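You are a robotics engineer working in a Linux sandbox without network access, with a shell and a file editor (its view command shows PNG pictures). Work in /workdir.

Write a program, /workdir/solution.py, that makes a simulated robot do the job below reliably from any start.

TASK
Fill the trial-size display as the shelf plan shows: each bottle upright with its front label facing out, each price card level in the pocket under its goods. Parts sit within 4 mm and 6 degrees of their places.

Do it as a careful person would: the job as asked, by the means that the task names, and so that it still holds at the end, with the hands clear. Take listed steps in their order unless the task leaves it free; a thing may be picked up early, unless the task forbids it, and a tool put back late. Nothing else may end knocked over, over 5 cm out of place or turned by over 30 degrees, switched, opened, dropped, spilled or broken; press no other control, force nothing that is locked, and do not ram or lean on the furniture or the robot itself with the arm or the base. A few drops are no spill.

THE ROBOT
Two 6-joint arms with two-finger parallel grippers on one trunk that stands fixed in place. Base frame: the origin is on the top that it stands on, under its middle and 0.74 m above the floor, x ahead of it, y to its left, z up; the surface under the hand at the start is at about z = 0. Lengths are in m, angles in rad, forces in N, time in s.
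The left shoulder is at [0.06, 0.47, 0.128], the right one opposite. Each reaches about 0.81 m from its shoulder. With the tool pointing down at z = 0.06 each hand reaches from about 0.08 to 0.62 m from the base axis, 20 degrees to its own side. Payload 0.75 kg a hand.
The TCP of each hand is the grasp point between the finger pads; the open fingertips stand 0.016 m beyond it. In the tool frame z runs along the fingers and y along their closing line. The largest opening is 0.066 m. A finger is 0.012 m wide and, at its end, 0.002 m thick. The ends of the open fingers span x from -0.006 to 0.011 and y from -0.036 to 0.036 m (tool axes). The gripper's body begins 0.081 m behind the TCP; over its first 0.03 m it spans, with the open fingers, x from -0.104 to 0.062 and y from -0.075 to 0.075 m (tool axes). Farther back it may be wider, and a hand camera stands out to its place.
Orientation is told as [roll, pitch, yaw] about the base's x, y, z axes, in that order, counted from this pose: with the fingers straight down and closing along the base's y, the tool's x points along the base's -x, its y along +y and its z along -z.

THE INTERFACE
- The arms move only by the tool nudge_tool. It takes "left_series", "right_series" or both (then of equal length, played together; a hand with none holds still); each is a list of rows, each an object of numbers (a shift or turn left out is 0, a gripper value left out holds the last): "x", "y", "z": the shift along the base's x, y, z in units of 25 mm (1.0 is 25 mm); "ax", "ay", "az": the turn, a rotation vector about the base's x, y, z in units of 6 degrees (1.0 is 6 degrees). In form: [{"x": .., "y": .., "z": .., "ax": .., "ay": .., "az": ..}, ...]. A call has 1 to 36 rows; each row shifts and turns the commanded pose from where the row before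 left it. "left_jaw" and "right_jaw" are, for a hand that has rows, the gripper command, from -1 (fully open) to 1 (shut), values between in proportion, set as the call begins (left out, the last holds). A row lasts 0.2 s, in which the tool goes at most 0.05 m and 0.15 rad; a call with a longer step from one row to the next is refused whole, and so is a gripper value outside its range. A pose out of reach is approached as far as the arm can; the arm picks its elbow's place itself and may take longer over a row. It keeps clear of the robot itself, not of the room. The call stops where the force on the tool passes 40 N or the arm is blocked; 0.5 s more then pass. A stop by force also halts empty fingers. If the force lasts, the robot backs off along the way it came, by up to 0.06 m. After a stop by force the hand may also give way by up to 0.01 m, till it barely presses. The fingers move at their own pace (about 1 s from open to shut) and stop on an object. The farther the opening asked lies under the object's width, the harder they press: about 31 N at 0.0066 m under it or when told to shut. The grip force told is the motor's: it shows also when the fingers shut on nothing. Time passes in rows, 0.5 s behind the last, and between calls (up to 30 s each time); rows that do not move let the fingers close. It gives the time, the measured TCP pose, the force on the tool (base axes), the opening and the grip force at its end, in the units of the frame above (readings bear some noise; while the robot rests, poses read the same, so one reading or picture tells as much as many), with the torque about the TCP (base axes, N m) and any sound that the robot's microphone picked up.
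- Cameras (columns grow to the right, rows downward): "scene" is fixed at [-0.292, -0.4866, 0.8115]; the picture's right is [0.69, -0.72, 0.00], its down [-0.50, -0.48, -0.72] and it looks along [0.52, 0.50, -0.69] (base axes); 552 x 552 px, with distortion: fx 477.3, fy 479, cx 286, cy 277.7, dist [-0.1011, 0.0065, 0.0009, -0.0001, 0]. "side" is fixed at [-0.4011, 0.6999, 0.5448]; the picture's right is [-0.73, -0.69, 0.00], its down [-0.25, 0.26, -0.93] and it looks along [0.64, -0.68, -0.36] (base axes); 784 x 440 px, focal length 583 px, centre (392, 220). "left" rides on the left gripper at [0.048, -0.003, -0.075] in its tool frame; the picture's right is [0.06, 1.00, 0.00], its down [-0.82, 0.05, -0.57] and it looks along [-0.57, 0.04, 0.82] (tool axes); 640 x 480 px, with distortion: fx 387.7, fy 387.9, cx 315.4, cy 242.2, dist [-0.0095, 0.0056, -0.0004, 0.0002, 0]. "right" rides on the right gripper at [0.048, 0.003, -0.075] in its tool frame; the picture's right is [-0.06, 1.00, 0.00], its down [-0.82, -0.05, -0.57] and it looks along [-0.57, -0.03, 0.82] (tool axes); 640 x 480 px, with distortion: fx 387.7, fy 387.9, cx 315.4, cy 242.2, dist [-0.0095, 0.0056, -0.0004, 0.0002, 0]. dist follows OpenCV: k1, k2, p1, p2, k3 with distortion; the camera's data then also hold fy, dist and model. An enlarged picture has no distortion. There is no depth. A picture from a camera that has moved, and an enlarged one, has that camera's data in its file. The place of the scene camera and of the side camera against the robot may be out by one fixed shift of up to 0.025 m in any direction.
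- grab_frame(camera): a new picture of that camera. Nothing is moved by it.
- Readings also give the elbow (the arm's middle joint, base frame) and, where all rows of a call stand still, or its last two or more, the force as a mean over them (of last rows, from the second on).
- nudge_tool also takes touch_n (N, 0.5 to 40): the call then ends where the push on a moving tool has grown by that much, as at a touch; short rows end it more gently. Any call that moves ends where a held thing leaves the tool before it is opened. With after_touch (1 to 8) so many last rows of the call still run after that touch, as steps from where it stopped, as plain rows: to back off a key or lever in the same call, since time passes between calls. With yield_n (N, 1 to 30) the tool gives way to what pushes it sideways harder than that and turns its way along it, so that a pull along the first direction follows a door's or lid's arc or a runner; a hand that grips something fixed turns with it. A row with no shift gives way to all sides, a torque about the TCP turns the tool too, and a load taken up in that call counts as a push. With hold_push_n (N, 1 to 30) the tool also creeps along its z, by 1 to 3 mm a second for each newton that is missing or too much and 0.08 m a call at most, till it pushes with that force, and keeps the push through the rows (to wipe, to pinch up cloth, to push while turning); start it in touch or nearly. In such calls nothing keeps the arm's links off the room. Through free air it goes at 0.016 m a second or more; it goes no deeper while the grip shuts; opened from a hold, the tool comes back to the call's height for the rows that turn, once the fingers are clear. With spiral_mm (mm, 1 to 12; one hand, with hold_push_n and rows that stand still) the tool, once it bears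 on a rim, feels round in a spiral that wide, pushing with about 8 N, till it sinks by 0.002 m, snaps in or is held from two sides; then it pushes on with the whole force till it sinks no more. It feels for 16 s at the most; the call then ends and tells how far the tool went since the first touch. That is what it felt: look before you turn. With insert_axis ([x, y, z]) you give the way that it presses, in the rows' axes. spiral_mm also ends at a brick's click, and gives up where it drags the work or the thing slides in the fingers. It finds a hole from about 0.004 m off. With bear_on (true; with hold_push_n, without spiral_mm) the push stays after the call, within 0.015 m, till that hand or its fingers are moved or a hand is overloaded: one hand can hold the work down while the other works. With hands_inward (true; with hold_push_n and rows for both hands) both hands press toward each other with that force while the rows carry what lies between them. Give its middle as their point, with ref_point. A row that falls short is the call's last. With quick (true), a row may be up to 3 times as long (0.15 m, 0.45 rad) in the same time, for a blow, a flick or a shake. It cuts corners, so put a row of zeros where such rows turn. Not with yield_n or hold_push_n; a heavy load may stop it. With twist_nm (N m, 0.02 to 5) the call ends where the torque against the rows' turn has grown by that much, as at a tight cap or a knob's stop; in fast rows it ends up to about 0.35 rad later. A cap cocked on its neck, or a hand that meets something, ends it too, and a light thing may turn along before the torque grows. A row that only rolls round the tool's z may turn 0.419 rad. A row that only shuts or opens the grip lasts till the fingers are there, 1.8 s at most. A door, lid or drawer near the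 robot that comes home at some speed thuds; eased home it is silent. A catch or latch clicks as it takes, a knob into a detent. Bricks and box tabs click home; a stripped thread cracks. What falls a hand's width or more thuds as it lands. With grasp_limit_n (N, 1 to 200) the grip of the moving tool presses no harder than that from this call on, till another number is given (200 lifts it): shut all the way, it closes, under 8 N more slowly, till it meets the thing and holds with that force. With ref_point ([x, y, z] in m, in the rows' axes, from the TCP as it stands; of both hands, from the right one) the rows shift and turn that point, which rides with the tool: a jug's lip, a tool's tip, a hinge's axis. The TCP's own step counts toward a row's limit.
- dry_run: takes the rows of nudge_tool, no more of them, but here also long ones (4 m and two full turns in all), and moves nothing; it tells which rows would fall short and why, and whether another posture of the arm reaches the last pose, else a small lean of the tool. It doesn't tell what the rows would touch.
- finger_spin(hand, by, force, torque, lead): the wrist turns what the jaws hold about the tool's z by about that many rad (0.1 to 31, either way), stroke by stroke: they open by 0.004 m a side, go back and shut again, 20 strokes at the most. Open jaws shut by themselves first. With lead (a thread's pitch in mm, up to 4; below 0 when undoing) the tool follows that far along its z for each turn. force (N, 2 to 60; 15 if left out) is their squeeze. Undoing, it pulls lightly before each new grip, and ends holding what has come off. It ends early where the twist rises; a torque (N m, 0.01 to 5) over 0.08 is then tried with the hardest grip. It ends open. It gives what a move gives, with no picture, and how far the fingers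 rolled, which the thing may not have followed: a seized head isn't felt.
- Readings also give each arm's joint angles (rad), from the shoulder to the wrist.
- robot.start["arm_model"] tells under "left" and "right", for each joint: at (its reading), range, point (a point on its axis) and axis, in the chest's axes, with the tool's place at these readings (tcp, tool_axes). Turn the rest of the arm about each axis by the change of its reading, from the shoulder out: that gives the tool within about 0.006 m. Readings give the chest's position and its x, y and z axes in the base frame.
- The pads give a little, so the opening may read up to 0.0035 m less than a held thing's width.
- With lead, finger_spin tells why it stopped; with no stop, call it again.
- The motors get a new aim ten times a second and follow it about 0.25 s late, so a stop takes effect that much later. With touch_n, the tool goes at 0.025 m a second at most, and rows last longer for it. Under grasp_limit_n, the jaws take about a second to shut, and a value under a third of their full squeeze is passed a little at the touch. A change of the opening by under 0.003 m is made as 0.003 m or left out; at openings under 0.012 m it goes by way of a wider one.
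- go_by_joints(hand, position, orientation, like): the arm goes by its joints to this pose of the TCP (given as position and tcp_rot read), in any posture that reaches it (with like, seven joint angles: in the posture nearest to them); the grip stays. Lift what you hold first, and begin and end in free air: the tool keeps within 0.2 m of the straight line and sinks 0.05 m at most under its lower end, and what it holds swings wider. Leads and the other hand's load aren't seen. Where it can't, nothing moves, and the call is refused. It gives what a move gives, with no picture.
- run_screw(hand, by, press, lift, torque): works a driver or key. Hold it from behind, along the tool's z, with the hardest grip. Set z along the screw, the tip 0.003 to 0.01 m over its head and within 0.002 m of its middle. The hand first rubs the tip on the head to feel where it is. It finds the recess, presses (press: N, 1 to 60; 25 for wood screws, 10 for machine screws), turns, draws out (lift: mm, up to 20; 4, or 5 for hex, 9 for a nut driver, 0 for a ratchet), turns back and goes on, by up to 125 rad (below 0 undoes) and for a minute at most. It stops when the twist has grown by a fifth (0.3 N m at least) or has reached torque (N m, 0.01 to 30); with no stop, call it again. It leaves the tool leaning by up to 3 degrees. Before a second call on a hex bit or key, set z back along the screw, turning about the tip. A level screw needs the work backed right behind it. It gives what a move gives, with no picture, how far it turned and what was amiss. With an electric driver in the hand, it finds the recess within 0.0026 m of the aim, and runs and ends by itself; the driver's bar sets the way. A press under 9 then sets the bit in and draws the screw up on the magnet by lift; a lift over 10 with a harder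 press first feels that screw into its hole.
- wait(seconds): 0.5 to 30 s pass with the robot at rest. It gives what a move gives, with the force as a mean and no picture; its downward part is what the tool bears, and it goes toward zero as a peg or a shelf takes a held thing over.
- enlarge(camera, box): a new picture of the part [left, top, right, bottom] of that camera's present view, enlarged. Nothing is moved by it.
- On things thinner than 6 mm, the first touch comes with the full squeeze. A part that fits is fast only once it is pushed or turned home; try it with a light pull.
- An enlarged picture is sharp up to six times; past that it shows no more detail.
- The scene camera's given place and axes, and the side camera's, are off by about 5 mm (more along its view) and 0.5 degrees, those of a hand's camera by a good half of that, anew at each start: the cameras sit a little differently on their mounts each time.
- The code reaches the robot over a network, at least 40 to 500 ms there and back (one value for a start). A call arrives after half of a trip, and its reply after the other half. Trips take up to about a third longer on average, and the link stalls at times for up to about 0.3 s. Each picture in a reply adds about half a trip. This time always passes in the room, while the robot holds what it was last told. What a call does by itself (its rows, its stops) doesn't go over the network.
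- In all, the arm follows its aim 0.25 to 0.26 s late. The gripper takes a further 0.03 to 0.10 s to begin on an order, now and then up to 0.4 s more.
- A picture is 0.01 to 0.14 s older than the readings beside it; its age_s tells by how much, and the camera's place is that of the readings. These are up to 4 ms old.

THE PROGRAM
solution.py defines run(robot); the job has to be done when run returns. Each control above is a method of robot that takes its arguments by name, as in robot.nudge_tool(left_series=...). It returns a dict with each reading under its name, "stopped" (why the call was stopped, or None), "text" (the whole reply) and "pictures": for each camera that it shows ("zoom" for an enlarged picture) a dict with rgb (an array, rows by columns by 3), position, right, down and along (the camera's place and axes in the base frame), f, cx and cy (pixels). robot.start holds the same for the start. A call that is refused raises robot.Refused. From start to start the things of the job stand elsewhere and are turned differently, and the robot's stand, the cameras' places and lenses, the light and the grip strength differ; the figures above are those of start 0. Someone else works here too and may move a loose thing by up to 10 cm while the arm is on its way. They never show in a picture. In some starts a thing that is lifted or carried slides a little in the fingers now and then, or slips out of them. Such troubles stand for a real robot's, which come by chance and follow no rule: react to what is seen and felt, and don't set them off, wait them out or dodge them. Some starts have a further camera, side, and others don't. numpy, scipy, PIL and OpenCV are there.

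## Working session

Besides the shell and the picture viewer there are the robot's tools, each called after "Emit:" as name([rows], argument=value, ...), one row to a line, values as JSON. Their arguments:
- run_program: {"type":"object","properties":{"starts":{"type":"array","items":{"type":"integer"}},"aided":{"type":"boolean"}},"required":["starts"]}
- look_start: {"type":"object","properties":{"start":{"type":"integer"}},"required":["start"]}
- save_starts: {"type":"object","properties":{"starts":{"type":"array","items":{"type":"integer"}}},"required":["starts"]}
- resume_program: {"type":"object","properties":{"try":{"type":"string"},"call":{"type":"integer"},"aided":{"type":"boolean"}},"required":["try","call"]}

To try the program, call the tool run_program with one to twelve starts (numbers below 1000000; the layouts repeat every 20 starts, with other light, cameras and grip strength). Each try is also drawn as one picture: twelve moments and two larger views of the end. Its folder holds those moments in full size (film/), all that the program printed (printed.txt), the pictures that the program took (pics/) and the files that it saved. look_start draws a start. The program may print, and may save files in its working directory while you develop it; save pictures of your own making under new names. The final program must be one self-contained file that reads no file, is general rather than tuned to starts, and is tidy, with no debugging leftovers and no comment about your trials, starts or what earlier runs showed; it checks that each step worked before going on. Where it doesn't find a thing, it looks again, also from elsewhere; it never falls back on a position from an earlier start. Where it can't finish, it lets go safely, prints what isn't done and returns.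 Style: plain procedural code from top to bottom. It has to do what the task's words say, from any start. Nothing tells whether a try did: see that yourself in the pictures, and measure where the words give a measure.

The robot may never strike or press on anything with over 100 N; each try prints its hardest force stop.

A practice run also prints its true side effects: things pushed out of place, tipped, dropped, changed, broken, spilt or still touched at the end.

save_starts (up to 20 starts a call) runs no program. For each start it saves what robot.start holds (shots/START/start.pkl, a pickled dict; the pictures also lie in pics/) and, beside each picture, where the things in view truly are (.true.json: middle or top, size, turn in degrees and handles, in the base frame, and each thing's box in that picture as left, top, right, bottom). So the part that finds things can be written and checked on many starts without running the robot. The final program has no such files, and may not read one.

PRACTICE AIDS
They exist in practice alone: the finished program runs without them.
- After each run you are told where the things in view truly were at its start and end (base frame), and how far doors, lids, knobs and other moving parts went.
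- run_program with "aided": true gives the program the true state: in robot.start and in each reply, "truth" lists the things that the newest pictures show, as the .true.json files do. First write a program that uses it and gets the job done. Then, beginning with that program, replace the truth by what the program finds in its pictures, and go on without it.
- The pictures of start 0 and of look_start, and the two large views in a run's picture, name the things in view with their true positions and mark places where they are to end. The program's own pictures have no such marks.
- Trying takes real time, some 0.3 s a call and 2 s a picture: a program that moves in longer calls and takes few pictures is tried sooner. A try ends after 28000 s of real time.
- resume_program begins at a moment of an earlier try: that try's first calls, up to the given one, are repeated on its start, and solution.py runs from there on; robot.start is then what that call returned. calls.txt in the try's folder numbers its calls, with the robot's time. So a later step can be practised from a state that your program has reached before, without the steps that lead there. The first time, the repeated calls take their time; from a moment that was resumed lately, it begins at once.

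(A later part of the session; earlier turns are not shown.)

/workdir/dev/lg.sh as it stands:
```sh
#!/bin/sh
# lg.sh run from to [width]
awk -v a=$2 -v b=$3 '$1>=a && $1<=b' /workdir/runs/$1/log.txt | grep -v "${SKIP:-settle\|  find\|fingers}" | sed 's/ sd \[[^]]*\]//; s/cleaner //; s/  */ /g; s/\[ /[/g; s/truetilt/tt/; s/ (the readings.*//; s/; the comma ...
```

```bash
cd /workdir; grep -n "CARRY\|STOP\|PRINT\|AGAIN\|SOUND" runs/019_start112/log.txt | sed 's/cleaner //; s/  */ /g' | cut -c1-230;  grep -n "CARRY\|STOP\|PRINT\|AGAIN\|SOUND" runs/019_start105/log.txt | sed 's/cleaner //; s/  */ /g' | cut -c1-230
```

```text
19:111 CARRY call 35 disinfectant card right cost 6.6 thick 1 [198.4 223.9 4.8] -> [279.2 131.9 11.3] az 90 pitch 38 cpu 0.0
43:214 CARRY call 102 toilet card left cost 5.6 thick 1 [201.6 -51.4 3.9] -> [279.6 41.9 11.3] az 90 pitch -22 cpu 0.0
64:315 CARRY call 161 bathroom card left cost 5.5 thick 1 [200.5 132.8 3.5] -> [280.1 -48.1 11.3] az 90 pitch -22 cpu 0.0
85:412 CARRY call 219 toilet bottle left cost 1.8 thick 22 [292.3 343.2 -0.7] -> [396.2 42.5 71.2] az -45 pitch 22 cpu 0.0
106:512 CARRY call 282 floor card left cost 3.9 thick 1 [201.5 40.7 3.3] -> [278.8 221.9 11.3] az 90 pitch -7 cpu 0.0
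127:607 CARRY call 341 floor bottle left cost 0.7 thick 24 [365.9 318.6 0.2] -> [395.4 222.5 71.2] az -75 pitch 7 cpu 0.0
151:720 CARRY call 416 disinfectant bottle left cost 0.8 thick 23 [126.3 226.1 -0.7] -> [395.8 132.5 71.2] az -75 pitch 7 cpu 2.2
172:822 CARRY call 473 bathroom bottle right cost 1.8 thick 24 [247.2 -80.8 -0.2] -> [396.7 -47.5 71.2] az 90 pitch 15 cpu 0.0
193:930 CARRY call 538 floor bottle left cost 3.4 thick 24 [ 93.4 -124.6 -0.5] -> [327.4 222.2 41. ] az -150 pitch 22 cpu 0.0
214:1024 CARRY call 597 disinfectant bottle right cost 4.7 thick 23 [ 529.8 -182.4 0.5] -> [327.8 132.2 41. ] az 60 pitch 38 cpu 0.0
265:1246 CARRY call 758 toilet bottle right cost 2.0 thick 22 [ 356.2 -230.4 -0.4] -> [328.2 42.2 41. ] az 45 pitch 22 cpu 0.0
300:1408 CARRY call 875 bathroom bottle left cost 2.3 thick 24 [445.1 390.1 0.3] -> [328.7 -47.8 41. ] az -45 pitch 22 cpu 0.0
309:1449 STOP call 893 stopped in row 8 (left hand): the held thing left the tool; the commanded pose is now the measured one [('left_contact_force', [-1.5, 0.9, 0.7]), ('left_gripper_force', 15.2), ('right_contact_force', [-0.2, 
310:1449 PRINT pick: the left arm stopped: stopped in row 8 (left hand): the held thing left the tool; the commanded pose is now th
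313:1465 AGAIN bathroom bottle
317:1469 CARRY call 910 bathroom bottle left cost 2.6 thick 24 [440. 390. -0.1] -> [328.7 -47.8 41. ] az -45 pitch 22 cpu 0.0
326:1497 STOP call 925 stopped in row 9 (left hand): the held thing left the tool; the commanded pose is now the measured one [('left_contact_force', [0.1, 0.7, 0.5]), ('left_gripper_force', 15.1), ('right_contact_force', [0.3, 0.
327:1497 PRINT pick: the left arm stopped: stopped in row 9 (left hand): the held thing left the tool; the commanded pose is now th
330:1512 AGAIN bathroom bottle
334:1517 CARRY call 942 bathroom bottle left cost 3.0 thick 24 [437.9 389.6 -0.2] -> [328.7 -47.8 41. ] az -60 pitch 22 cpu 0.0
361:1629 NO CARRY
388:1682 PRINT mem 350 cpu 118 pics 371 calls 1047 time 1682.0
35:333 CARRY call 84 disinfectant card left cost 2.6 thick 1 [204.8 272. 3.8] -> [284.2 179.7 11.3] az 91 pitch -0 cpu 1.7
56:437 CARRY call 144 toilet card right cost 2.8 thick 1 [207.6 -4.2 4. ] -> [285.1 89.7 11.3] az 91 pitch 15 cpu 1.7
82:550 CARRY call 217 bathroom card left cost 3.3 thick 1 [205.9 179.7 3.5] -> [286.1 -0.3 11.3] az 91 pitch -7 cpu 1.4
103:654 CARRY call 277 toilet bottle left cost 0.9 thick 22 [285.8 391.2 -0.7] -> [401.7 90.9 71.2] az -44 pitch 7 cpu 1.8
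124:760 CARRY call 343 disinfectant bottle left cost 8.3 thick 45 [239.8 312.9 19.2] -> [332.8 180.2 41. ] az -134 pitch 60 cpu 3.2
129:796 PRINT pick: the disinfectant bottle is not where it was
130:815 AGAIN disinfectant bottle
133:819 CARRY call 370 floor card left cost 3.4 thick 1 [206.6 88.1 3.9] -> [283.3 269.7 11.3] az 91 pitch -7 cpu 3.3
154:921 CARRY call 430 disinfectant bottle left cost 13.3 thick 45 [204. 418.6 22.3] -> [105. 150.9 0. ] az -15 pitch 75 cpu 1.7
175:1016 CARRY call 487 floor bottle left cost 0.7 thick 24 [382.8 429.7 0.6] -> [399.9 270.9 71.2] az 16 pitch 7 cpu 3.5
201:1137 CARRY call 571 bathroom bottle right cost 2.2 thick 24 [ 328.4 -105.7 0.2] -> [402.7 0.9 71.2] az 46 pitch 22 cpu 0.0
232:1276 CARRY call 671 disinfectant bottle left cost 0.9 thick 23 [105.4 149.6 -0.9] -> [400.8 180.9 71.2] az 61 pitch -0 cpu 2.8
253:1375 CARRY call 730 floor bottle right cost 3.3 thick 24 [ 272.7 -209.1 -0.3] -> [150. 0.9 0. ] az -30 pitch -0 cpu 3.7
272:1471 CARRY call 789 toilet bottle right cost 3.4 thick 22 [396.8 -85.4 -0.3] -> [333.7 90.2 41. ] az 61 pitch 30 cpu 0.0
296:1586 CARRY call 868 bathroom bottle left cost 1.4 thick 24 [472.3 426.9 1. ] -> [334.7 0.2 41. ] az -44 pitch 15 cpu 0.0
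328:1744 CARRY call 976 floor bottle left cost 0.7 thick 24 [150.5 2.7 -0.8] -> [331.9 270.2 41. ] az 1 pitch 7 cpu 0.0
349:1838 CARRY call 1037 disinfectant bottle right cost 3.4 thick 23 [ 489.4 -180.9 0.8] -> [150. -44.1 0. ] az 105 pitch 7 cpu 3.2
368:1922 CARRY call 1091 disinfectant bottle left cost 0.8 thick 23 [151.3 -43.4 -0.7] -> [332.8 180.2 41. ] az -14 pitch 7 cpu 0.0
389:2020 NO CARRY
416:2072 PRINT mem 386 cpu 212 pics 414 calls 1179 time 2071.6
```

```bash
cd /workdir; SKIP="  find" dev/lg.sh 019_start112 1405 1630 260; echo; SKIP="  find" dev/lg.sh 019_start112 1024 1246 200 | head -60
```

```text
1408 watch ba 0.78/0.2
1408 CARRY call 875 bathroom bottle left cost 2.3 thick 24 [445.1 390.1 0.3] -> [328.7 -47.8 41. ] az -45 pitch 22 cpu 0.0
1419 fingers 66.0 -> 66.0 0.1
1431 settle 1 [-0.3 0.9 -3.3 0.2 1.1 0.3] [0.2 0.4 -0.5 0.1 0.2 -0.1] [3.0, 0.3, 1.1]
1432 locate bathroom bottle im309-311 score 0.94 q 0.73 col 0.44 front 1.0 at [444.8 389.4 0.2] -49 tilt 0 | err [-0.5 0.9 1.1] yaw -0 tt 0 moved [-0.3 -0.7 -0.1 -0.1 0. 0.8] le49/69 sc108/152 si159/206
1434 fingers 46.0 -> 45.9 0.2
1437 settle 1 [1.3 11. 25.7 -0. 0.1 -0.7] [-0.5 0.9 0.4 0.1 0. 0.1] [-0.1, 0.3, -2.7]
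1439 settle 1 [-0.5 0.9 22.4 0.1 0. 0.1] [0. -0.2 -0.3 0.1 -0.1 0.1] [1.7, 0.3, 0.2]
1445 settle 3 [0. -0.2 2.7 0.1 -0.1 0.1] [-0. -0.4 -0.3 -0. 0. 0. ] [-0.3, 0.2, -1.7]
1447 fingers 0.0 -> 23.5 20.9
1449 STOP call 893 stopped in row 8 (left hand): the held thing left the tool
1449 PRINT pick: the left arm stopped: stopped in row 8 (left hand): the held thing left the tool
1451 fingers 46.0 -> 45.9 0.1
1458 fingers 66.0 -> 66.0 0.0
1465 AGAIN bathroom bottle
1465 locate bathroom bottle im312-315 score 0.76 q 0.61 col 0.36 front 0.5 at [440. 390. -0.1] -51 tilt 0 | err [0.1 1.8 0.9] yaw 0 tt 0 moved [-5.4 2.5 -27.5 0. 0.4 -1.4] sc92/152 ri11/13 le0/0 si128/205
1469 watch ba 0.76/0.1
1469 CARRY call 910 bathroom bottle left cost 2.6 thick 24 [440. 390. -0.1] -> [328.7 -47.8 41. ] az -45 pitch 22 cpu 0.0
1471 fingers 66.0 -> 66.0 0.0
1478 settle 1 [-1.9 2.6 -8.3 0.3 1.2 0. ] [0.6 -0.3 -1.4 -0.2 0.1 0.1] [2.4, 0.5, 0.2]
1479 locate bathroom bottle im320-322 score 0.94 q 0.73 col 0.46 front 0.9 at [440. 388.7 -0.1] -51 tilt 0 | err [-0.2 0.3 0.9] yaw 0 tt 0 moved [0. -1.3 -0. 0.1 -0.2 0.1] le50/70 sc107/150 si160/205
1482 fingers 46.0 -> 45.9 0.1
1484 settle 1 [1.7 11.3 24.8 -0.5 0.6 0.1] [-0.5 -0.7 1.3 0.1 -0.2 -0.1] [1.8, 0.2, 0.9]
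1489 settle 2 [-0.5 -0.7 23.3 0.1 -0.2 -0.1] [-0.2 -0.5 -0.7 -0. 0.1 -0.2] [-3.2, -0.7, -1.4]
1493 settle 2 [-0.2 -0.5 2.3 -0. 0.1 -0.2] [-0.1 -0.1 -0.7 -0.1 0. 0.2] [-0.6, -0.5, -1.6]
1494 fingers 0.0 -> 23.5 20.9
1497 STOP call 925 stopped in row 9 (left hand): the held thing left the tool
1497 PRINT pick: the left arm stopped: stopped in row 9 (left hand): the held thing left the tool
1499 fingers 46.0 -> 46.2 0.1
1505 fingers 66.0 -> 66.0 0.1
1512 AGAIN bathroom bottle
1512 locate bathroom bottle im323-326 score 0.76 q 0.62 col 0.35 front 0.4 at [437.9 389.6 -0.2] -52 tilt 0 | err [-0.2 1.3 0.8] yaw -1 tt 0 moved [-3.1 2.4 -26.7 0.2 0.2 -1.4] sc95/154 ri15/20 le0/0 si131/204
1517 watch ba 0.76/0.0
1517 CARRY call 942 bathroom bottle left cost 3.0 thick 24 [437.9 389.6 -0.2] -> [328.7 -47.8 41. ] az -60 pitch 22 cpu 0.0
1519 fingers 66.0 -> 66.0 0.1
1525 settle 1 [-1.9 3.3 -8.6 0.2 1.4 0.3] [1.5 1.4 -0.8 -0.3 -0.1 0.2] [7.0, -0.2, 1.6]
1527 locate bathroom bottle im331-333 score 0.93 q 0.72 col 0.45 front 0.9 at [437.9 388.3 -0.2] -51 tilt 0 | err [-0.4 -0. 0.8] yaw -0 tt 0 moved [-0. -1.3 0. 0.1 -0.1 1.1] le49/75 sc103/148 si163/205
1529 fingers 46.0 -> 45.9 0.0
1532 settle 1 [4.8 12.6 25.8 -0.5 0.3 -0.9] [-0.2 0.5 -0.3 -0.1 -0.1 -0.1] [3.7, 0.8, 0.5]
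1534 settle 1 [-0.2 0.5 21.7 -0.1 -0.1 -0.1] [-1.5 0.8 0.5 0.1 0. -0.1] [-0.5, -0.4, -2.8]
1538 settle 2 [-1.5 0.8 3.5 0.1 0. -0.1] [0.5 -0.3 -0.5 0.1 -0.1 -0. ] [2.0, -0.6, -1.1]
1540 fingers 0.0 -> 23.5 20.5
1558 settle 0 [-1.8 1.6 1.5 0.5 0. -0.1] [-1.8 1.6 1.5 0.5 0. -0.1] [1.5, -0.9, -0.3]
1567 held1 bathroom bottle im334-337 score 0.89 q 0.62 col 0.52 front 1.6 at [326.3 -44.6 71.4] 1 tilt 1 | err [-0.4 -0.4 0.4] yaw 0 tt 1 moved [-0.4 0.6 1.2 0. 0.5 0.4] le36/65 sc112/173 ri101/171 si91/136
1567 to go [-2.3 3.3 30.4 0.5 0.5 0.3]
1581 settle 6 [-1. 1.9 24.4 0.5 0.5 0.3] [-0.8 0.5 0.6 0.2 0.1 -0.1] [-1.9, 2.2, -3.6]
1584 held1 bathroom bottle im338-341 score 0.84 q 0.60 col 0.47 front 0.9 at [327.8 -46.8 48.1] 0 tilt 0 | err [-0.6 -0.4 1.1] yaw -0 tt 0 moved [0.2 -0. 0.5 0.1 -0.1 -0.1] le37/66 sc109/174 ri89/152 si85/131
1584 to go [-0.9 1.1 7.1 0.4 -0. -0.3]
1596 settle 6 [-1. 0.2 1.1 0.4 -0. -0.3] [0.7 0. 1.8 -0.4 -0.2 0.1] [4.6, -7.8, 1.4]
1599 held1 bathroom bottle im342-345 score 0.84 q 0.60 col 0.46 front 1.0 at [329.5 -49.1 48.7] 0 tilt 1 | err [-1. -0.7 0.6] yaw 0 tt 1 moved [-0.2 -0.4 -0.1 -0.1 0. 0.1] le36/66 sc111/175 ri87/150 si85/132
1599 to go [0.9 -1.3 7.7 -0.5 -0.2 0.2]
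1606 settle 3 [0.5 -0.1 1.7 -0.5 -0.2 0.2] [-0.4 -0.1 0.2 0. 0. -0.1] [-0.2, -0.5, -1.8]
1608 held1 bathroom bottle im346-349 score 0.83 q 0.61 col 0.45 front 0.9 at [328.1 -48. 47.3] 0 tilt 0 | err [-0.2 -0.1 0.3] yaw -0 tt 0 moved [-0.1 -0.1 0.2 -0.1 0. -0.1] le38/65 sc109/174 ri89/151 si86/131
1608 to go [-0.6 -0.1 6.3 -0.1 0. -0.2]
1614 held1 bathroom bottle im350-353 score 0.81 q 0.61 col 0.44 front 0.6 at [328.3 -48.3 41.6] 0 tilt 0 | err [-0.8 -0.8 0.6] yaw -0 tt 0 moved [-0.9 1.5 -0. 0.9 0.4 0.1] le40/66 sc111/174 ri78/136 si84/128
1614 to go [-0.3 -0.4 0.6 0.3 0.1 -0.1]
1616 fingers 46.0 -> 46.2 0.0
1623 fingers 66.0 -> 66.0 0.0
1625 locate bathroom bottle im354-357 score 0.81 q 0.61 col 0.51 front 0.2 at [328.3 -48.3 41.5] 0 tilt 0 | err [-0.2 -0.6 0.5] yaw 0 tt 0 moved [-0.1 -0. 0.5 0.1 -0.1 0.2] le40/64 sc125/190 ri76/142 si95/144
1629 watch 
1629 NO CARRY
1629 INSPECT

1024 watch to 0.77/0.1 ba 0.80/0.3 di 0.77/0.2
1024 CARRY call 597 disinfectant bottle right cost 4.7 thick 23 [529.8 -182.4 0.5] -> [327.8 132.2 41. ] az 60 pitch 38 cpu 0.0
1032 fingers 66.0 -> 66.0 0.0
1041 settle 0 [-0.3 -1. 2.1 0.2 0.1 0.1] [-0.3 -1. 2.1 0.2 0.1 0.1] [-1.2, -0.6, -1.5]
1042 locate disinfectant bottle im208-209 score 0.68 q 0.67 col 0.47 front 0.0 at [529.3 -181.6 0.3] -68 tilt 0 | err [0.1 0.1 1.2] yaw 0 tt 0 moved [-0.5 0.7 -0.2 -0.1 0.1 0.2] ri18/37 si63/75
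1045 fingers 46.0 -> 45.9 0.1
1048 settle 1 [-14.5 0.8 28.3 0.3 -0.1 -0.2] [0.2 1. 0.9 0.2 -0.3 -0. ] [-1.7, -1.8, -1.2]
1050 settle 1 [0.2 1. 22.9 0.2 -0.3 -0. ] [-0.1 0.3 0.8 -0. -0.1 0.1] [-0.3, -0.7, -0.5]
1052 settle 1 [-0.1 0.3 3.8 -0. -0.1 0.1] [0.1 0. 0.7 -0.1 -0.2 0.2] [0.9, 0.7, -0.7]
1054 fingers 0.0 -> 22.1 20.8
1072 settle 0 [0.2 -0.4 0.5 -0. -0. 0.2] [0.2 -0.4 0.5 -0. -0. 0.2] [-5.4, -12.5, -6.4]
1080 held1 disinfectant bottle im210-213 score 0.80 q 0.63 col 0.59 front 1.3 at [328.2 132.4 69.6] 1 tilt 0 | err [0.2 -0.9 0.5] yaw 1 tt 0 moved [-0.1 -0.3 -0.7 -0.1 0.6 0.5] ri35/51 sc40/72 le70/12
1080 to go [0.4 0.2 28.6 0.1 0.4 0.7]
1093 settle 6 [1.4 -0. 22.6 0.1 0.4 0.7] [1.1 0.3 2.2 0.3 -0.4 -0.1] [4.4, 10.7, 1.5]
1096 held1 disinfectant bottle im214-217 score 0.76 q 0.58 col 0.58 front 1.3 at [329.5 133.1 49.3] -1 tilt 0 | err [0.5 -0.4 0.2] yaw 0 tt 0 moved [-0.4 0. 0.1 -0. -0. -0.7] ri35/51 sc31/70 le67/124 
1096 to go [1.6 0.9 8.3 0.2 -0.4 -0.8]
1108 settle 6 [0.6 0.4 2.3 0.2 -0.4 -0.8] [-1.1 -0.3 0.5 0. 0. 0.2] [-3.0, -7.0, -4.8]
1111 held1 disinfectant bottle im218-221 score 0.80 q 0.61 col 0.61 front 1.3 at [327. 131.9 48.4] 1 tilt 0 | err [0.4 -0.1 0.3] yaw 0 tt 0 moved [0.3 -0. 0.8 -0.1 -0.1 0.1] ri36/50 sc37/70 le81/139 s
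1111 to go [-0.8 -0.2 7.4 -0.1 -0. 0.3]
1117 held1 disinfectant bottle im222-224 score 0.77 q 0.61 col 0.56 front 1.3 at [328.2 134.4 41.8] -0 tilt 1 | err [-0.3 -0.4 0.7] yaw -1 tt 0 moved [0.2 0.2 0.2 0.1 0.1 -0.6] ri37/52 sc40/72 le83/13
1117 to go [0.4 2.2 0.8 0.5 -0. -0.6]
1126 settle 3 [0.4 -0.3 1. 0.2 0.1 -0.8] [-0.2 0.1 -0.4 0. 0.1 0.1] [-0.9, -3.4, -3.6]
1128 held1 disinfectant bottle im225-227 score 0.74 q 0.57 col 0.58 front 1.0 at [327.4 132. 46.8] 1 tilt 0 | err [-0. -1.1 0.7] yaw -1 tt 0 moved [-0.1 -0.2 0.2 0. 0.1 0.2] ri36/51 sc38/72 le79/139
1128 to go [-0.5 -0.1 5.8 0. 0.1 0.3]
1134 held1 disinfectant bottle im228-230 score 0.77 q 0.62 col 0.55 front 1.3 at [329.9 131.8 41.7] -1 tilt 0 | err [-0. -0.2 0.6] yaw -1 tt 0 moved [-0. -0.3 0.1 -0.3 -0.2 -1.2] ri38/56 sc41/71 le86/
1134 to go [2.1 -0.4 0.7 -0.2 -0.4 -1.4]
1148 settle 6 [1.1 -1. 3.5 -0.5 -0.4 -1.4] [0. 0.8 1. 0.2 0.1 0. ] [5.6, 11.5, 0.5]
1151 held1 disinfectant bottle im231-234 score 0.79 q 0.60 col 0.61 front 1.3 at [327.8 133.3 47.7] 2 tilt 0 | err [0.4 -0.1 0.6] yaw -0 tt 0 moved [0.1 -0.1 -0.4 0. 0. 1.5] ri37/50 sc40/75 le68/126 s
1151 to go [-0. 1.2 6.7 0.2 0.1 1.5]
1164 settle 6 [0.2 0.6 0.7 0.2 0.1 1.5] [-0.3 0.1 0.9 0.1 -0.2 -0. ] [-0.8, -3.5, -4.0]
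1167 held1 disinfectant bottle im235-238 score 0.79 q 0.60 col 0.61 front 1.4 at [328.1 132.7 47.9] 0 tilt 0 | err [0.4 -0.8 0.8] yaw 0 tt 0 moved [0.2 0.3 0. 0.2 0. 0.1] ri35/50 sc35/69 le78/135 si70
1167 to go [0.3 0.6 6.9 0.3 -0.1 0. ]
1172 held1 disinfectant bottle im239-241 score 0.78 q 0.62 col 0.55 front 1.4 at [328.5 134.7 41.7] -0 tilt 1 | err [-0.1 -1. 0.6] yaw -0 tt 0 moved [-0.2 0. 0.2 -0. 0.2 -0.6] ri38/52 sc39/68 le85/133
1172 to go [0.7 2.5 0.7 0.5 -0.1 -0.4]
1185 settle 5 [0. 0.4 3.5 0.4 0.1 -0.6] [-1.4 -0.2 -2.1 -0.2 0.3 0.1] [-2.9, -6.4, -4.4]
1188 held1 disinfectant bottle im242-244 score 0.77 q 0.58 col 0.60 front 1.1 at [325.9 131.4 45.1] 0 tilt 0 | err [-0.3 -0.4 0. ] yaw -1 tt 0 moved [0.1 -0.1 0.2 -0.1 -0. -0.1] ri37/52 sc36/71 le83/1
1188 to go [-1.9 -0.8 4.1 -0.3 0.3 -0. ]
1200 settle 6 [-1.3 -0.1 -1.9 -0.3 0.3 -0. ] [0.2 -0.1 -0.3 0. 0.1 -0. ] [-0.6, -0.7, -3.3]
1203 held1 disinfectant bottle im245-247 score 0.75 q 0.56 col 0.59 front 1.1 at [327.9 132. 47.3] 0 tilt 0 | err [0.4 -0.4 0.2] yaw -1 tt 0 moved [0.2 -0.1 0.5 0.2 -0.1 0.2] ri36/51 sc32/70 le81/139
1203 to go [0.1 -0.1 6.3 0.2 0. 0.2]
1208 held1 disinfectant bottle im248-250 score 0.78 q 0.60 col 0.57 front 1.3 at [330.3 130.5 41.9] -2 tilt 1 | err [-0.8 -0.2 0.8] yaw -2 tt 1 moved [-0.5 0. 0.1 -0.4 -0.1 -1.5] ri37/57 sc40/70 le85/
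1208 to go [2.5 -1.6 0.9 -0.4 -0.5 -1.9]
1222 settle 5 [0.7 -1.8 4.8 -0.6 -0.4 -2. ] [-0.1 0.4 -0.1 0. -0.1 -0. ] [4.1, 10.9, 1.5]
1224 held1 disinfectant bottle im251-253 score 0.75 q 0.57 col 0.57 front 1.1 at [328.3 132. 46.5] 1 tilt 0 | err [-0.5 -0.1 0.4] yaw -1 tt 0 moved [0.3 -0.5 -0.3 -0. -0.1 0.9] ri38/52 sc39/73 le79/13
1224 to go [0.4 -0.1 5.5 -0. -0.2 0.9]
1230 held1 disinfectant bottle im254-256 score 0.78 q 0.61 col 0.56 front 1.3 at [327.9 132.2 41.8] 1 tilt 0 | err [-0.4 -0.9 0.7] yaw -1 tt 0 moved [-0.9 -1.7 0.4 -0.5 0.3 -0.1] ri39/52 sc41/73 le82/
1230 to go [0.1 0. 0.8 -0.1 0.2 0.3]
1232 fingers 46.0 -> 46.2 0.2
1239 fingers 66.0 -> 66.0 0.0
1242 locate disinfectant bottle im257-260 score 0.84 q 0.68 col 0.59 front 1.8 at [327.6 132.2 41.5] 1 tilt 0 | err [0.1 0.1 0.4] yaw -0 tt 0 moved [-0.3 0. 0.5 0. -0. 0.6] ri33/44 sc61/101 le93/142 s
1246 watch to 0.56/0.7 ba 0.80/0.2
1246 CARRY call 758 toilet bottle right cost 2.0 thick 22 [356.2 -230.4 -0.4] -> [328.2 42.2 41. ] az 45 pitch 22 cpu 0.0
```

```bash
cd /workdir; SKIP="xxxx" dev/lg.sh 019_start105 0 333 230; SKIP="  find" dev/lg.sh 019_start105 760 819 230;  SKIP="  find" dev/lg.sh 019_start105 921 1016 230
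```

```text
48 survey [('scene', True), ('right', True), ('left', True), ('side', False), ('left', True), ('left', True), ('right', True), ('right', True)] [357.4 135.5] 0.6 [array([0.8, -8. , 13.6, 22.7, -14.5, 44.3, -1.9, 2.1, -0.5]), array
48 find floor bottle False im1-8 score 0.80 q 0.53 col 0.53 front 0.5 at [272.8 -209.2 -0.2] 22 tilt 0 | err [-1. -1.7 0.6] yaw -0 tt 0 cpu 2.2
48 find floor bottle False im1-8 score 0.78 q 0.54 col 0.57 front -0.1 at [383.4 429.6 0.4] 158 tilt 1 | err [-0.3 0.3 1.2] yaw -179 tt 0 cpu 1.7
48 find toilet bottle False im1-8 score 0.66 q 0.42 col 0.42 front 0.1 at [396.6 -85.8 -0.2] -17 tilt 0 | err [-0.6 -1.2 0.8] yaw 2 tt 0 cpu 4.5
48 find toilet bottle False im1-8 score 0.61 q 0.43 col 0.31 front -0.0 at [286.1 391.1 -0.5] -1 tilt 0 | err [0.4 -0.2 0.4] yaw -1 tt 0 cpu 3.0
48 find bathroom bottle False im1-8 score 0.74 q 0.56 col 0.35 front 0.9 at [328.3 -105.6 0.2] 86 tilt 0 | err [-0.5 -0.9 1.1] yaw 1 tt 0 cpu 2.4
48 find bathroom bottle False im1-8 score 0.62 q 0.54 col 0.18 front 0.7 at [472.3 427. 0.6] 77 tilt 1 | err [0.6 0.5 1.5] yaw 1 tt 0 cpu 2.6
48 find disinfectant bottle False im1-8 score 0.89 q 0.74 col 0.59 front 2.5 at [489.3 -180.9 0.5] -91 tilt 1 | err [0.5 -1.6 1.4] yaw -1 tt 0 cpu 1.6
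48 find disinfectant bottle False im1-8 score 0.57 q 0.47 col 0.31 front 2.6 at [240.7 314. 18.9] -74 tilt 86 | err [-6.7 19.6 2. ] yaw 178 tt 90 cpu 9.8
48 locate floor bottle im1-8 score 0.82 q 0.54 col 0.55 front 0.3 at [272.9 -209.2 -0.3] 22 tilt 0 | err [-1. -1.7 0.5] yaw -0 tt 0 moved [0.1 -0. -0.1 -0. -0.1 0. ] sc98/170 ri101/194 le108/185 si90/181 le0/0 le91/125 ri96/182 ri
92 locate floor bottle im1-10 score 0.89 q 0.56 col 0.57 front 1.3 at [272.7 -209.1 -0.3] 23 tilt 0 | err [-1.2 -1.6 0.5] yaw -0 tt 0 moved [-0.2 0.1 -0. 0. 0. 0.1] sc99/171 ri101/194 le107/185 si90/181 le0/0 le90/125 ri96/181 ri4
92 locate floor bottle im1-8 score 0.78 q 0.54 col 0.57 front -0.2 at [383.6 429.6 0.6] 158 tilt 1 | err [-0.3 0.4 1.4] yaw -179 tt 0 moved [0.2 -0. 0.2 -0.1 -0.2 -0.1] sc60/120 ri41/77 le13/24 si77/124 le6/14 le58/129 ri0/0 ri67/
116 locate floor bottle im1-11 score 0.86 q 0.55 col 0.53 front 0.9 at [382.8 429.7 0.6] -22 tilt 1 | err [-0.8 0.5 1.5] yaw 0 tt 0 moved [-0.8 0.1 0.1 -1.9 1.3 179.2] sc69/123 ri36/79 le18/26 si74/126 le7/14 le68/139 ri0/0 ri58/9
116 locate toilet bottle im1-8 score 0.80 q 0.46 col 0.51 front 0.6 at [396.8 -85.4 -0.3] -17 tilt 1 | err [-0.5 -1. 0.7] yaw 1 tt 0 moved [0.2 0.4 -0.1 0.2 -0.1 -0.2] sc71/150 ri70/172 le71/131 si107/200 le0/0 le42/98 ri61/128 ri
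116 find toilet bottle True im1-8 score 0.61 q 0.43 col 0.31 front -0.0 at [286.1 391.1 -0.6] -1 tilt 0 | err [0.3 -0.2 0.4] yaw -1 tt 0 cpu 2.8
116 locate toilet bottle im1-8 score 0.61 q 0.43 col 0.31 front -0.0 at [286.2 391. -0.9] -1 tilt 1 | err [0.4 -0.2 0.1] yaw -1 tt 0 moved [0.1 -0.2 -0.3 -0.1 -0. -0. ] sc66/202 ri30/105 le95/193 si78/133 le23/72 le88/174 ri0/0 ri
130 find toilet bottle True im1-12 score 0.67 q 0.44 col 0.31 front 0.6 at [286. 391.2 -0.7] -1 tilt 0 | err [0.2 -0.2 0.3] yaw -1 tt 0 cpu 2.9
130 locate toilet bottle im1-12 score 0.67 q 0.44 col 0.31 front 0.5 at [286.1 391. -1. ] -1 tilt 0 | err [0.3 -0.2 0. ] yaw -1 tt 0 moved [-0.1 0. -0.1 0. 0. -0.1] sc66/202 ri29/105 le95/193 si78/133 le23/72 le88/174 ri0/0 ri57/1
154 find toilet bottle True im1-13 score 0.70 q 0.45 col 0.34 front 0.6 at [285.9 391.3 -0.5] -1 tilt 0 | err [0.3 -0.1 0.5] yaw -1 tt 0 cpu 3.4
154 locate toilet bottle im1-13 score 0.70 q 0.45 col 0.34 front 0.6 at [286. 391.2 -0.8] -1 tilt 0 | err [0.4 -0.2 0.2] yaw -1 tt 0 moved [-0.1 0.2 0.2 0.1 0.1 -0.1] sc66/202 ri30/105 le95/193 si78/134 le23/71 le89/175 ri0/0 ri56
174 locate toilet bottle im1-14 score 0.75 q 0.46 col 0.34 front 1.3 at [285.8 391.2 -0.7] -1 tilt 0 | err [0.2 -0.3 0.3] yaw -1 tt 0 moved [-0.2 -0. 0. 0.1 0. 0.1] sc66/202 ri29/105 le95/193 si78/133 le23/71 le88/175 ri0/0 ri56/1
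174 locate bathroom bottle im1-8 score 0.74 q 0.56 col 0.34 front 0.9 at [328.4 -105.7 0.2] 86 tilt 0 | err [-0.5 -0.9 1.2] yaw 1 tt 0 moved [0.1 -0. 0.1 0. -0.1 -0. ] sc92/171 ri56/113 le83/173 si132/206 le0/0 le115/170 ri83/150 
174 find bathroom bottle True im1-8 score 0.62 q 0.54 col 0.18 front 0.7 at [472.3 427. 0.6] 77 tilt 1 | err [0.6 0.5 1.5] yaw 0 tt 0 cpu 2.2
174 locate bathroom bottle im1-8 score 0.62 q 0.54 col 0.17 front 0.7 at [472.5 426.9 0.9] 77 tilt 1 | err [0.5 0.5 1.8] yaw 1 tt 0 moved [0.2 -0. 0.3 -0.1 -0.2 0. ] sc107/200 ri14/56 le0/0 si67/112 le55/79 le97/181 ri0/0 ri74/135
186 locate bathroom bottle im1-15 score 0.73 q 0.56 col 0.29 front 1.6 at [472.3 426.9 1. ] 77 tilt 1 | err [0.5 0.5 2. ] yaw 0 tt 0 moved [-0.1 -0. 0.1 -0. 0. -0.2] sc107/200 ri14/55 le0/0 si69/114 le55/79 le97/181 ri0/0 ri74/135
186 locate disinfectant bottle im1-8 score 0.89 q 0.73 col 0.60 front 2.5 at [489.4 -180.9 0.8] -91 tilt 1 | err [0.5 -1.7 1.7] yaw -1 tt 0 moved [0.1 -0. 0.2 -0. -0.1 -0. ] sc110/155 ri125/164 le69/87 si117/172 le0/0 le133/165 ri
186 find disinfectant bottle True im1-8 score 0.57 q 0.47 col 0.32 front 2.6 at [240.6 314. 18.9] -74 tilt 86 | err [-6.6 19.6 1.9] yaw 178 tt 90 cpu 7.4
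186 locate disinfectant bottle im1-8 score 0.56 q 0.47 col 0.29 front 2.5 at [240.7 314.2 18.1] -74 tilt 85 | err [-6.7 19.6 2. ] yaw 177 tt 90 moved [0. 0.2 -0.8 0.6 0.3 0.1] sc83/163 ri82/161 le42/144 si93/139 le69/157 le3/47 ri
209 find disinfectant bottle True im1-16 score 0.59 q 0.47 col 0.35 front 3.4 at [239.6 313.5 19.5] -74 tilt 86 | err [-6.7 19.5 1.8] yaw 177 tt 90 cpu 7.9
209 locate disinfectant bottle im1-16 score 0.59 q 0.47 col 0.35 front 3.3 at [239.8 314. 18.3] -74 tilt 85 | err [-6.8 19.7 1.8] yaw 177 tt 90 moved [-0.9 -0.3 0.2 -0.3 0.1 -0.8] sc81/163 ri79/160 le47/145 si94/139 le68/157 le2/4
238 find disinfectant bottle True im1-17 score 0.60 q 0.46 col 0.38 front 4.3 at [240.2 313.3 19.9] -73 tilt 87 | err [-6.2 19.3 1.2] yaw 178 tt 90 cpu 9.3
238 locate disinfectant bottle im1-17 score 0.58 q 0.45 col 0.36 front 4.2 at [240.1 313.7 18.9] -74 tilt 86 | err [-6.4 19.6 1.3] yaw 178 tt 90 moved [0.3 -0.3 0.6 -0.7 -1. -0.2] sc80/163 ri77/161 le48/143 si96/138 le69/157 le2/4
266 find disinfectant bottle True im1-18 score 0.59 q 0.46 col 0.37 front 5.0 at [239.7 312.4 20.3] -73 tilt 88 | err [-5.9 18.7 0.7] yaw 178 tt 90 cpu 10.6
266 locate disinfectant bottle im1-18 score 0.59 q 0.45 col 0.38 front 5.0 at [239.8 312.9 19.2] -74 tilt 87 | err [-6.1 19.1 0.8] yaw 178 tt 90 moved [-0.3 -0.8 0.3 -0.8 0. -0.6] sc77/163 ri74/162 le53/144 si93/135 le69/157 le2/4
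333 CARRY call 84 disinfectant card left cost 2.6 thick 1 [204.8 272. 3.8] -> [284.2 179.7 11.3] az 91 pitch -0 cpu 1.7
760 watch fl 0.63/0.3 fl 0.72/0.3 to 0.83/0.3 ba 0.75/0.2 ba 0.64/0.4 di 0.84/0.2 di 0.49/0.9
760 CARRY call 343 disinfectant bottle left cost 8.3 thick 45 [239.8 312.9 19.2] -> [332.8 180.2 41. ] az -134 pitch 60 cpu 3.2
779 fingers 66.0 -> 65.9 0.0
794 settle 1 [1.8 1.7 5.1 0.4 -0.9 -0. ] [0.3 -0.4 0.7 -0.1 0.2 -0.1] [4.1, 0.1, -2.0]
796 locate disinfectant bottle im106-109 score 0.86 q 0.78 col 0.48 front 3.0 at [203.8 418.1 22.5] 109 tilt 90 | err [0.3 -0.4 0. ] yaw -0 tt 90 moved [-36. 105.2 3.2 111.2 42.2 -132.7] le75/92 sc125/160 ri128/163 si100/128
796 PRINT pick: the disinfectant bottle is not where it was
815 AGAIN disinfectant bottle
815 locate disinfectant bottle im110-113 score 0.73 q 0.75 col 0.27 front 1.8 at [204. 418.6 22.3] 109 tilt 90 | err [0.5 0. 0.1] yaw -0 tt 90 moved [0.2 0.5 -0.1 -0.3 0.6 -0.1] sc126/171 ri119/163 le106/143 si106/128
819 watch fl 0.82/0.2 fl 0.79/0.1 to 0.82/0.2 ba 0.72/0.2 ba 0.58/0.2 di 0.86/0.1 di 0.72/0.0
819 CARRY call 370 floor card left cost 3.4 thick 1 [206.6 88.1 3.9] -> [283.3 269.7 11.3] az 91 pitch -7 cpu 3.3
921 watch fl 0.76/0.1 fl 0.64/0.2 to 0.85/0.4 ba 0.78/0.1 ba 0.71/0.6 di 0.82/0.2 di 0.77/0.1
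921 CARRY call 430 disinfectant bottle left cost 13.3 thick 45 [204. 418.6 22.3] -> [105. 150.9 0. ] az -15 pitch 75 cpu 1.7
937 fingers 66.0 -> 65.9 0.0
947 settle 0 [0.1 0.8 0.3 0.2 0.4 -0.3] [0.1 0.8 0.3 0.2 0.4 -0.3] [1.4, -1.8, -2.3]
950 locate disinfectant bottle im136-139 score 0.82 q 0.74 col 0.46 front 2.9 at [204. 418. 22.5] 109 tilt 90 | err [0.6 -0.5 0. ] yaw -0 tt 90 moved [0. -0.6 0.2 0.3 -0.5 0.1] le71/102 sc103/148 ri125/157 si100/128
952 fingers 66.0 -> 65.9 0.0
955 settle 1 [1.9 -5. 30. -0.1 0.7 -0.4] [1. 0.3 -0.2 0.1 -0.1 0.2] [3.5, -3.7, -1.3]
957 settle 1 [1. 0.3 21.8 0.1 -0.1 0.2] [-0.6 -0.4 -1.3 0.1 -0.2 -0.1] [3.2, -3.6, -2.8]
969 settle 6 [-0.6 -0.4 1.7 0.1 -0.2 -0.1] [-0.1 0.5 -0.5 0.1 0.1 0.2] [-0.5, 1.6, -0.5]
971 fingers 0.0 -> 42.9 20.6
979 held1 disinfectant bottle im140-143 score 0.80 q 0.77 col 0.43 front 0.9 at [204.4 418.7 172. ] 109 tilt 90 | err [-0.9 0.2 -0.2] yaw 0 tt 90 moved [0.3 0.3 -0.4 -0.2 -0. 0.2] le57/78 sc101/120 ri35/50 si60/73
979 to go [99.4 267.8 172. 62. 69.9 -45.9]
992 settle 0 [-1.6 -0.8 0.5 -0.6 0.2 0.2] [-1.6 -0.8 0.5 -0.6 0.2 0.2] [0.0, -2.4, -2.7]
993 held1 disinfectant bottle im144-146 score 0.80 q 0.73 col 0.49 front 0.8 at [100.9 150.1 27.4] -149 tilt 0 | err [-1.1 0.4 -0.7] yaw 0 tt 0 moved [-2.2 0.9 -1.1 0.5 -0.4 0.4] le54/80 sc74/110 si123/147
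993 to go [-4.1 -0.8 27.4 -0.1 -0.2 0.6]
999 settle 2 [-4.4 -0.6 21.4 -0.1 -0.2 0.6] [-0.1 -0.1 0.5 -0.1 0. -0.2] [0.6, -0.9, -3.0]
1002 held1 disinfectant bottle im147-149 score 0.81 q 0.71 col 0.54 front 0.8 at [105.8 150.8 -1.7] -150 tilt 0 | err [-1.2 0.6 -0.8] yaw 0 tt 0 moved [0.4 -0.5 -0.1 0. 0. -0.1] le55/81 sc69/112 si125/148
1002 to go [0.8 -0.1 -1.7 0.3 -0.2 -0.3]
1005 fingers 66.0 -> 65.9 0.1
1011 fingers 66.0 -> 65.9 0.1
1012 locate disinfectant bottle im150-152 score 0.82 q 0.74 col 0.55 front 0.6 at [105.4 149.6 -0.9] -150 tilt 0 | err [-0.8 -0.4 0. ] yaw 0 tt 0 moved [-0.4 -1.3 -0.9 0. -0.3 0.2] le43/64 sc87/135 si140/159
1016 watch fl 0.78/0.1 fl 0.72/0.2 to 0.83/0.2 ba 0.80/0.2 ba 0.61/0.3 di 0.87/0.1 di 0.70/0.2
1016 CARRY call 487 floor bottle left cost 0.7 thick 24 [382.8 429.7 0.6] -> [399.9 270.9 71.2] az 16 pitch 7 cpu 3.5
```

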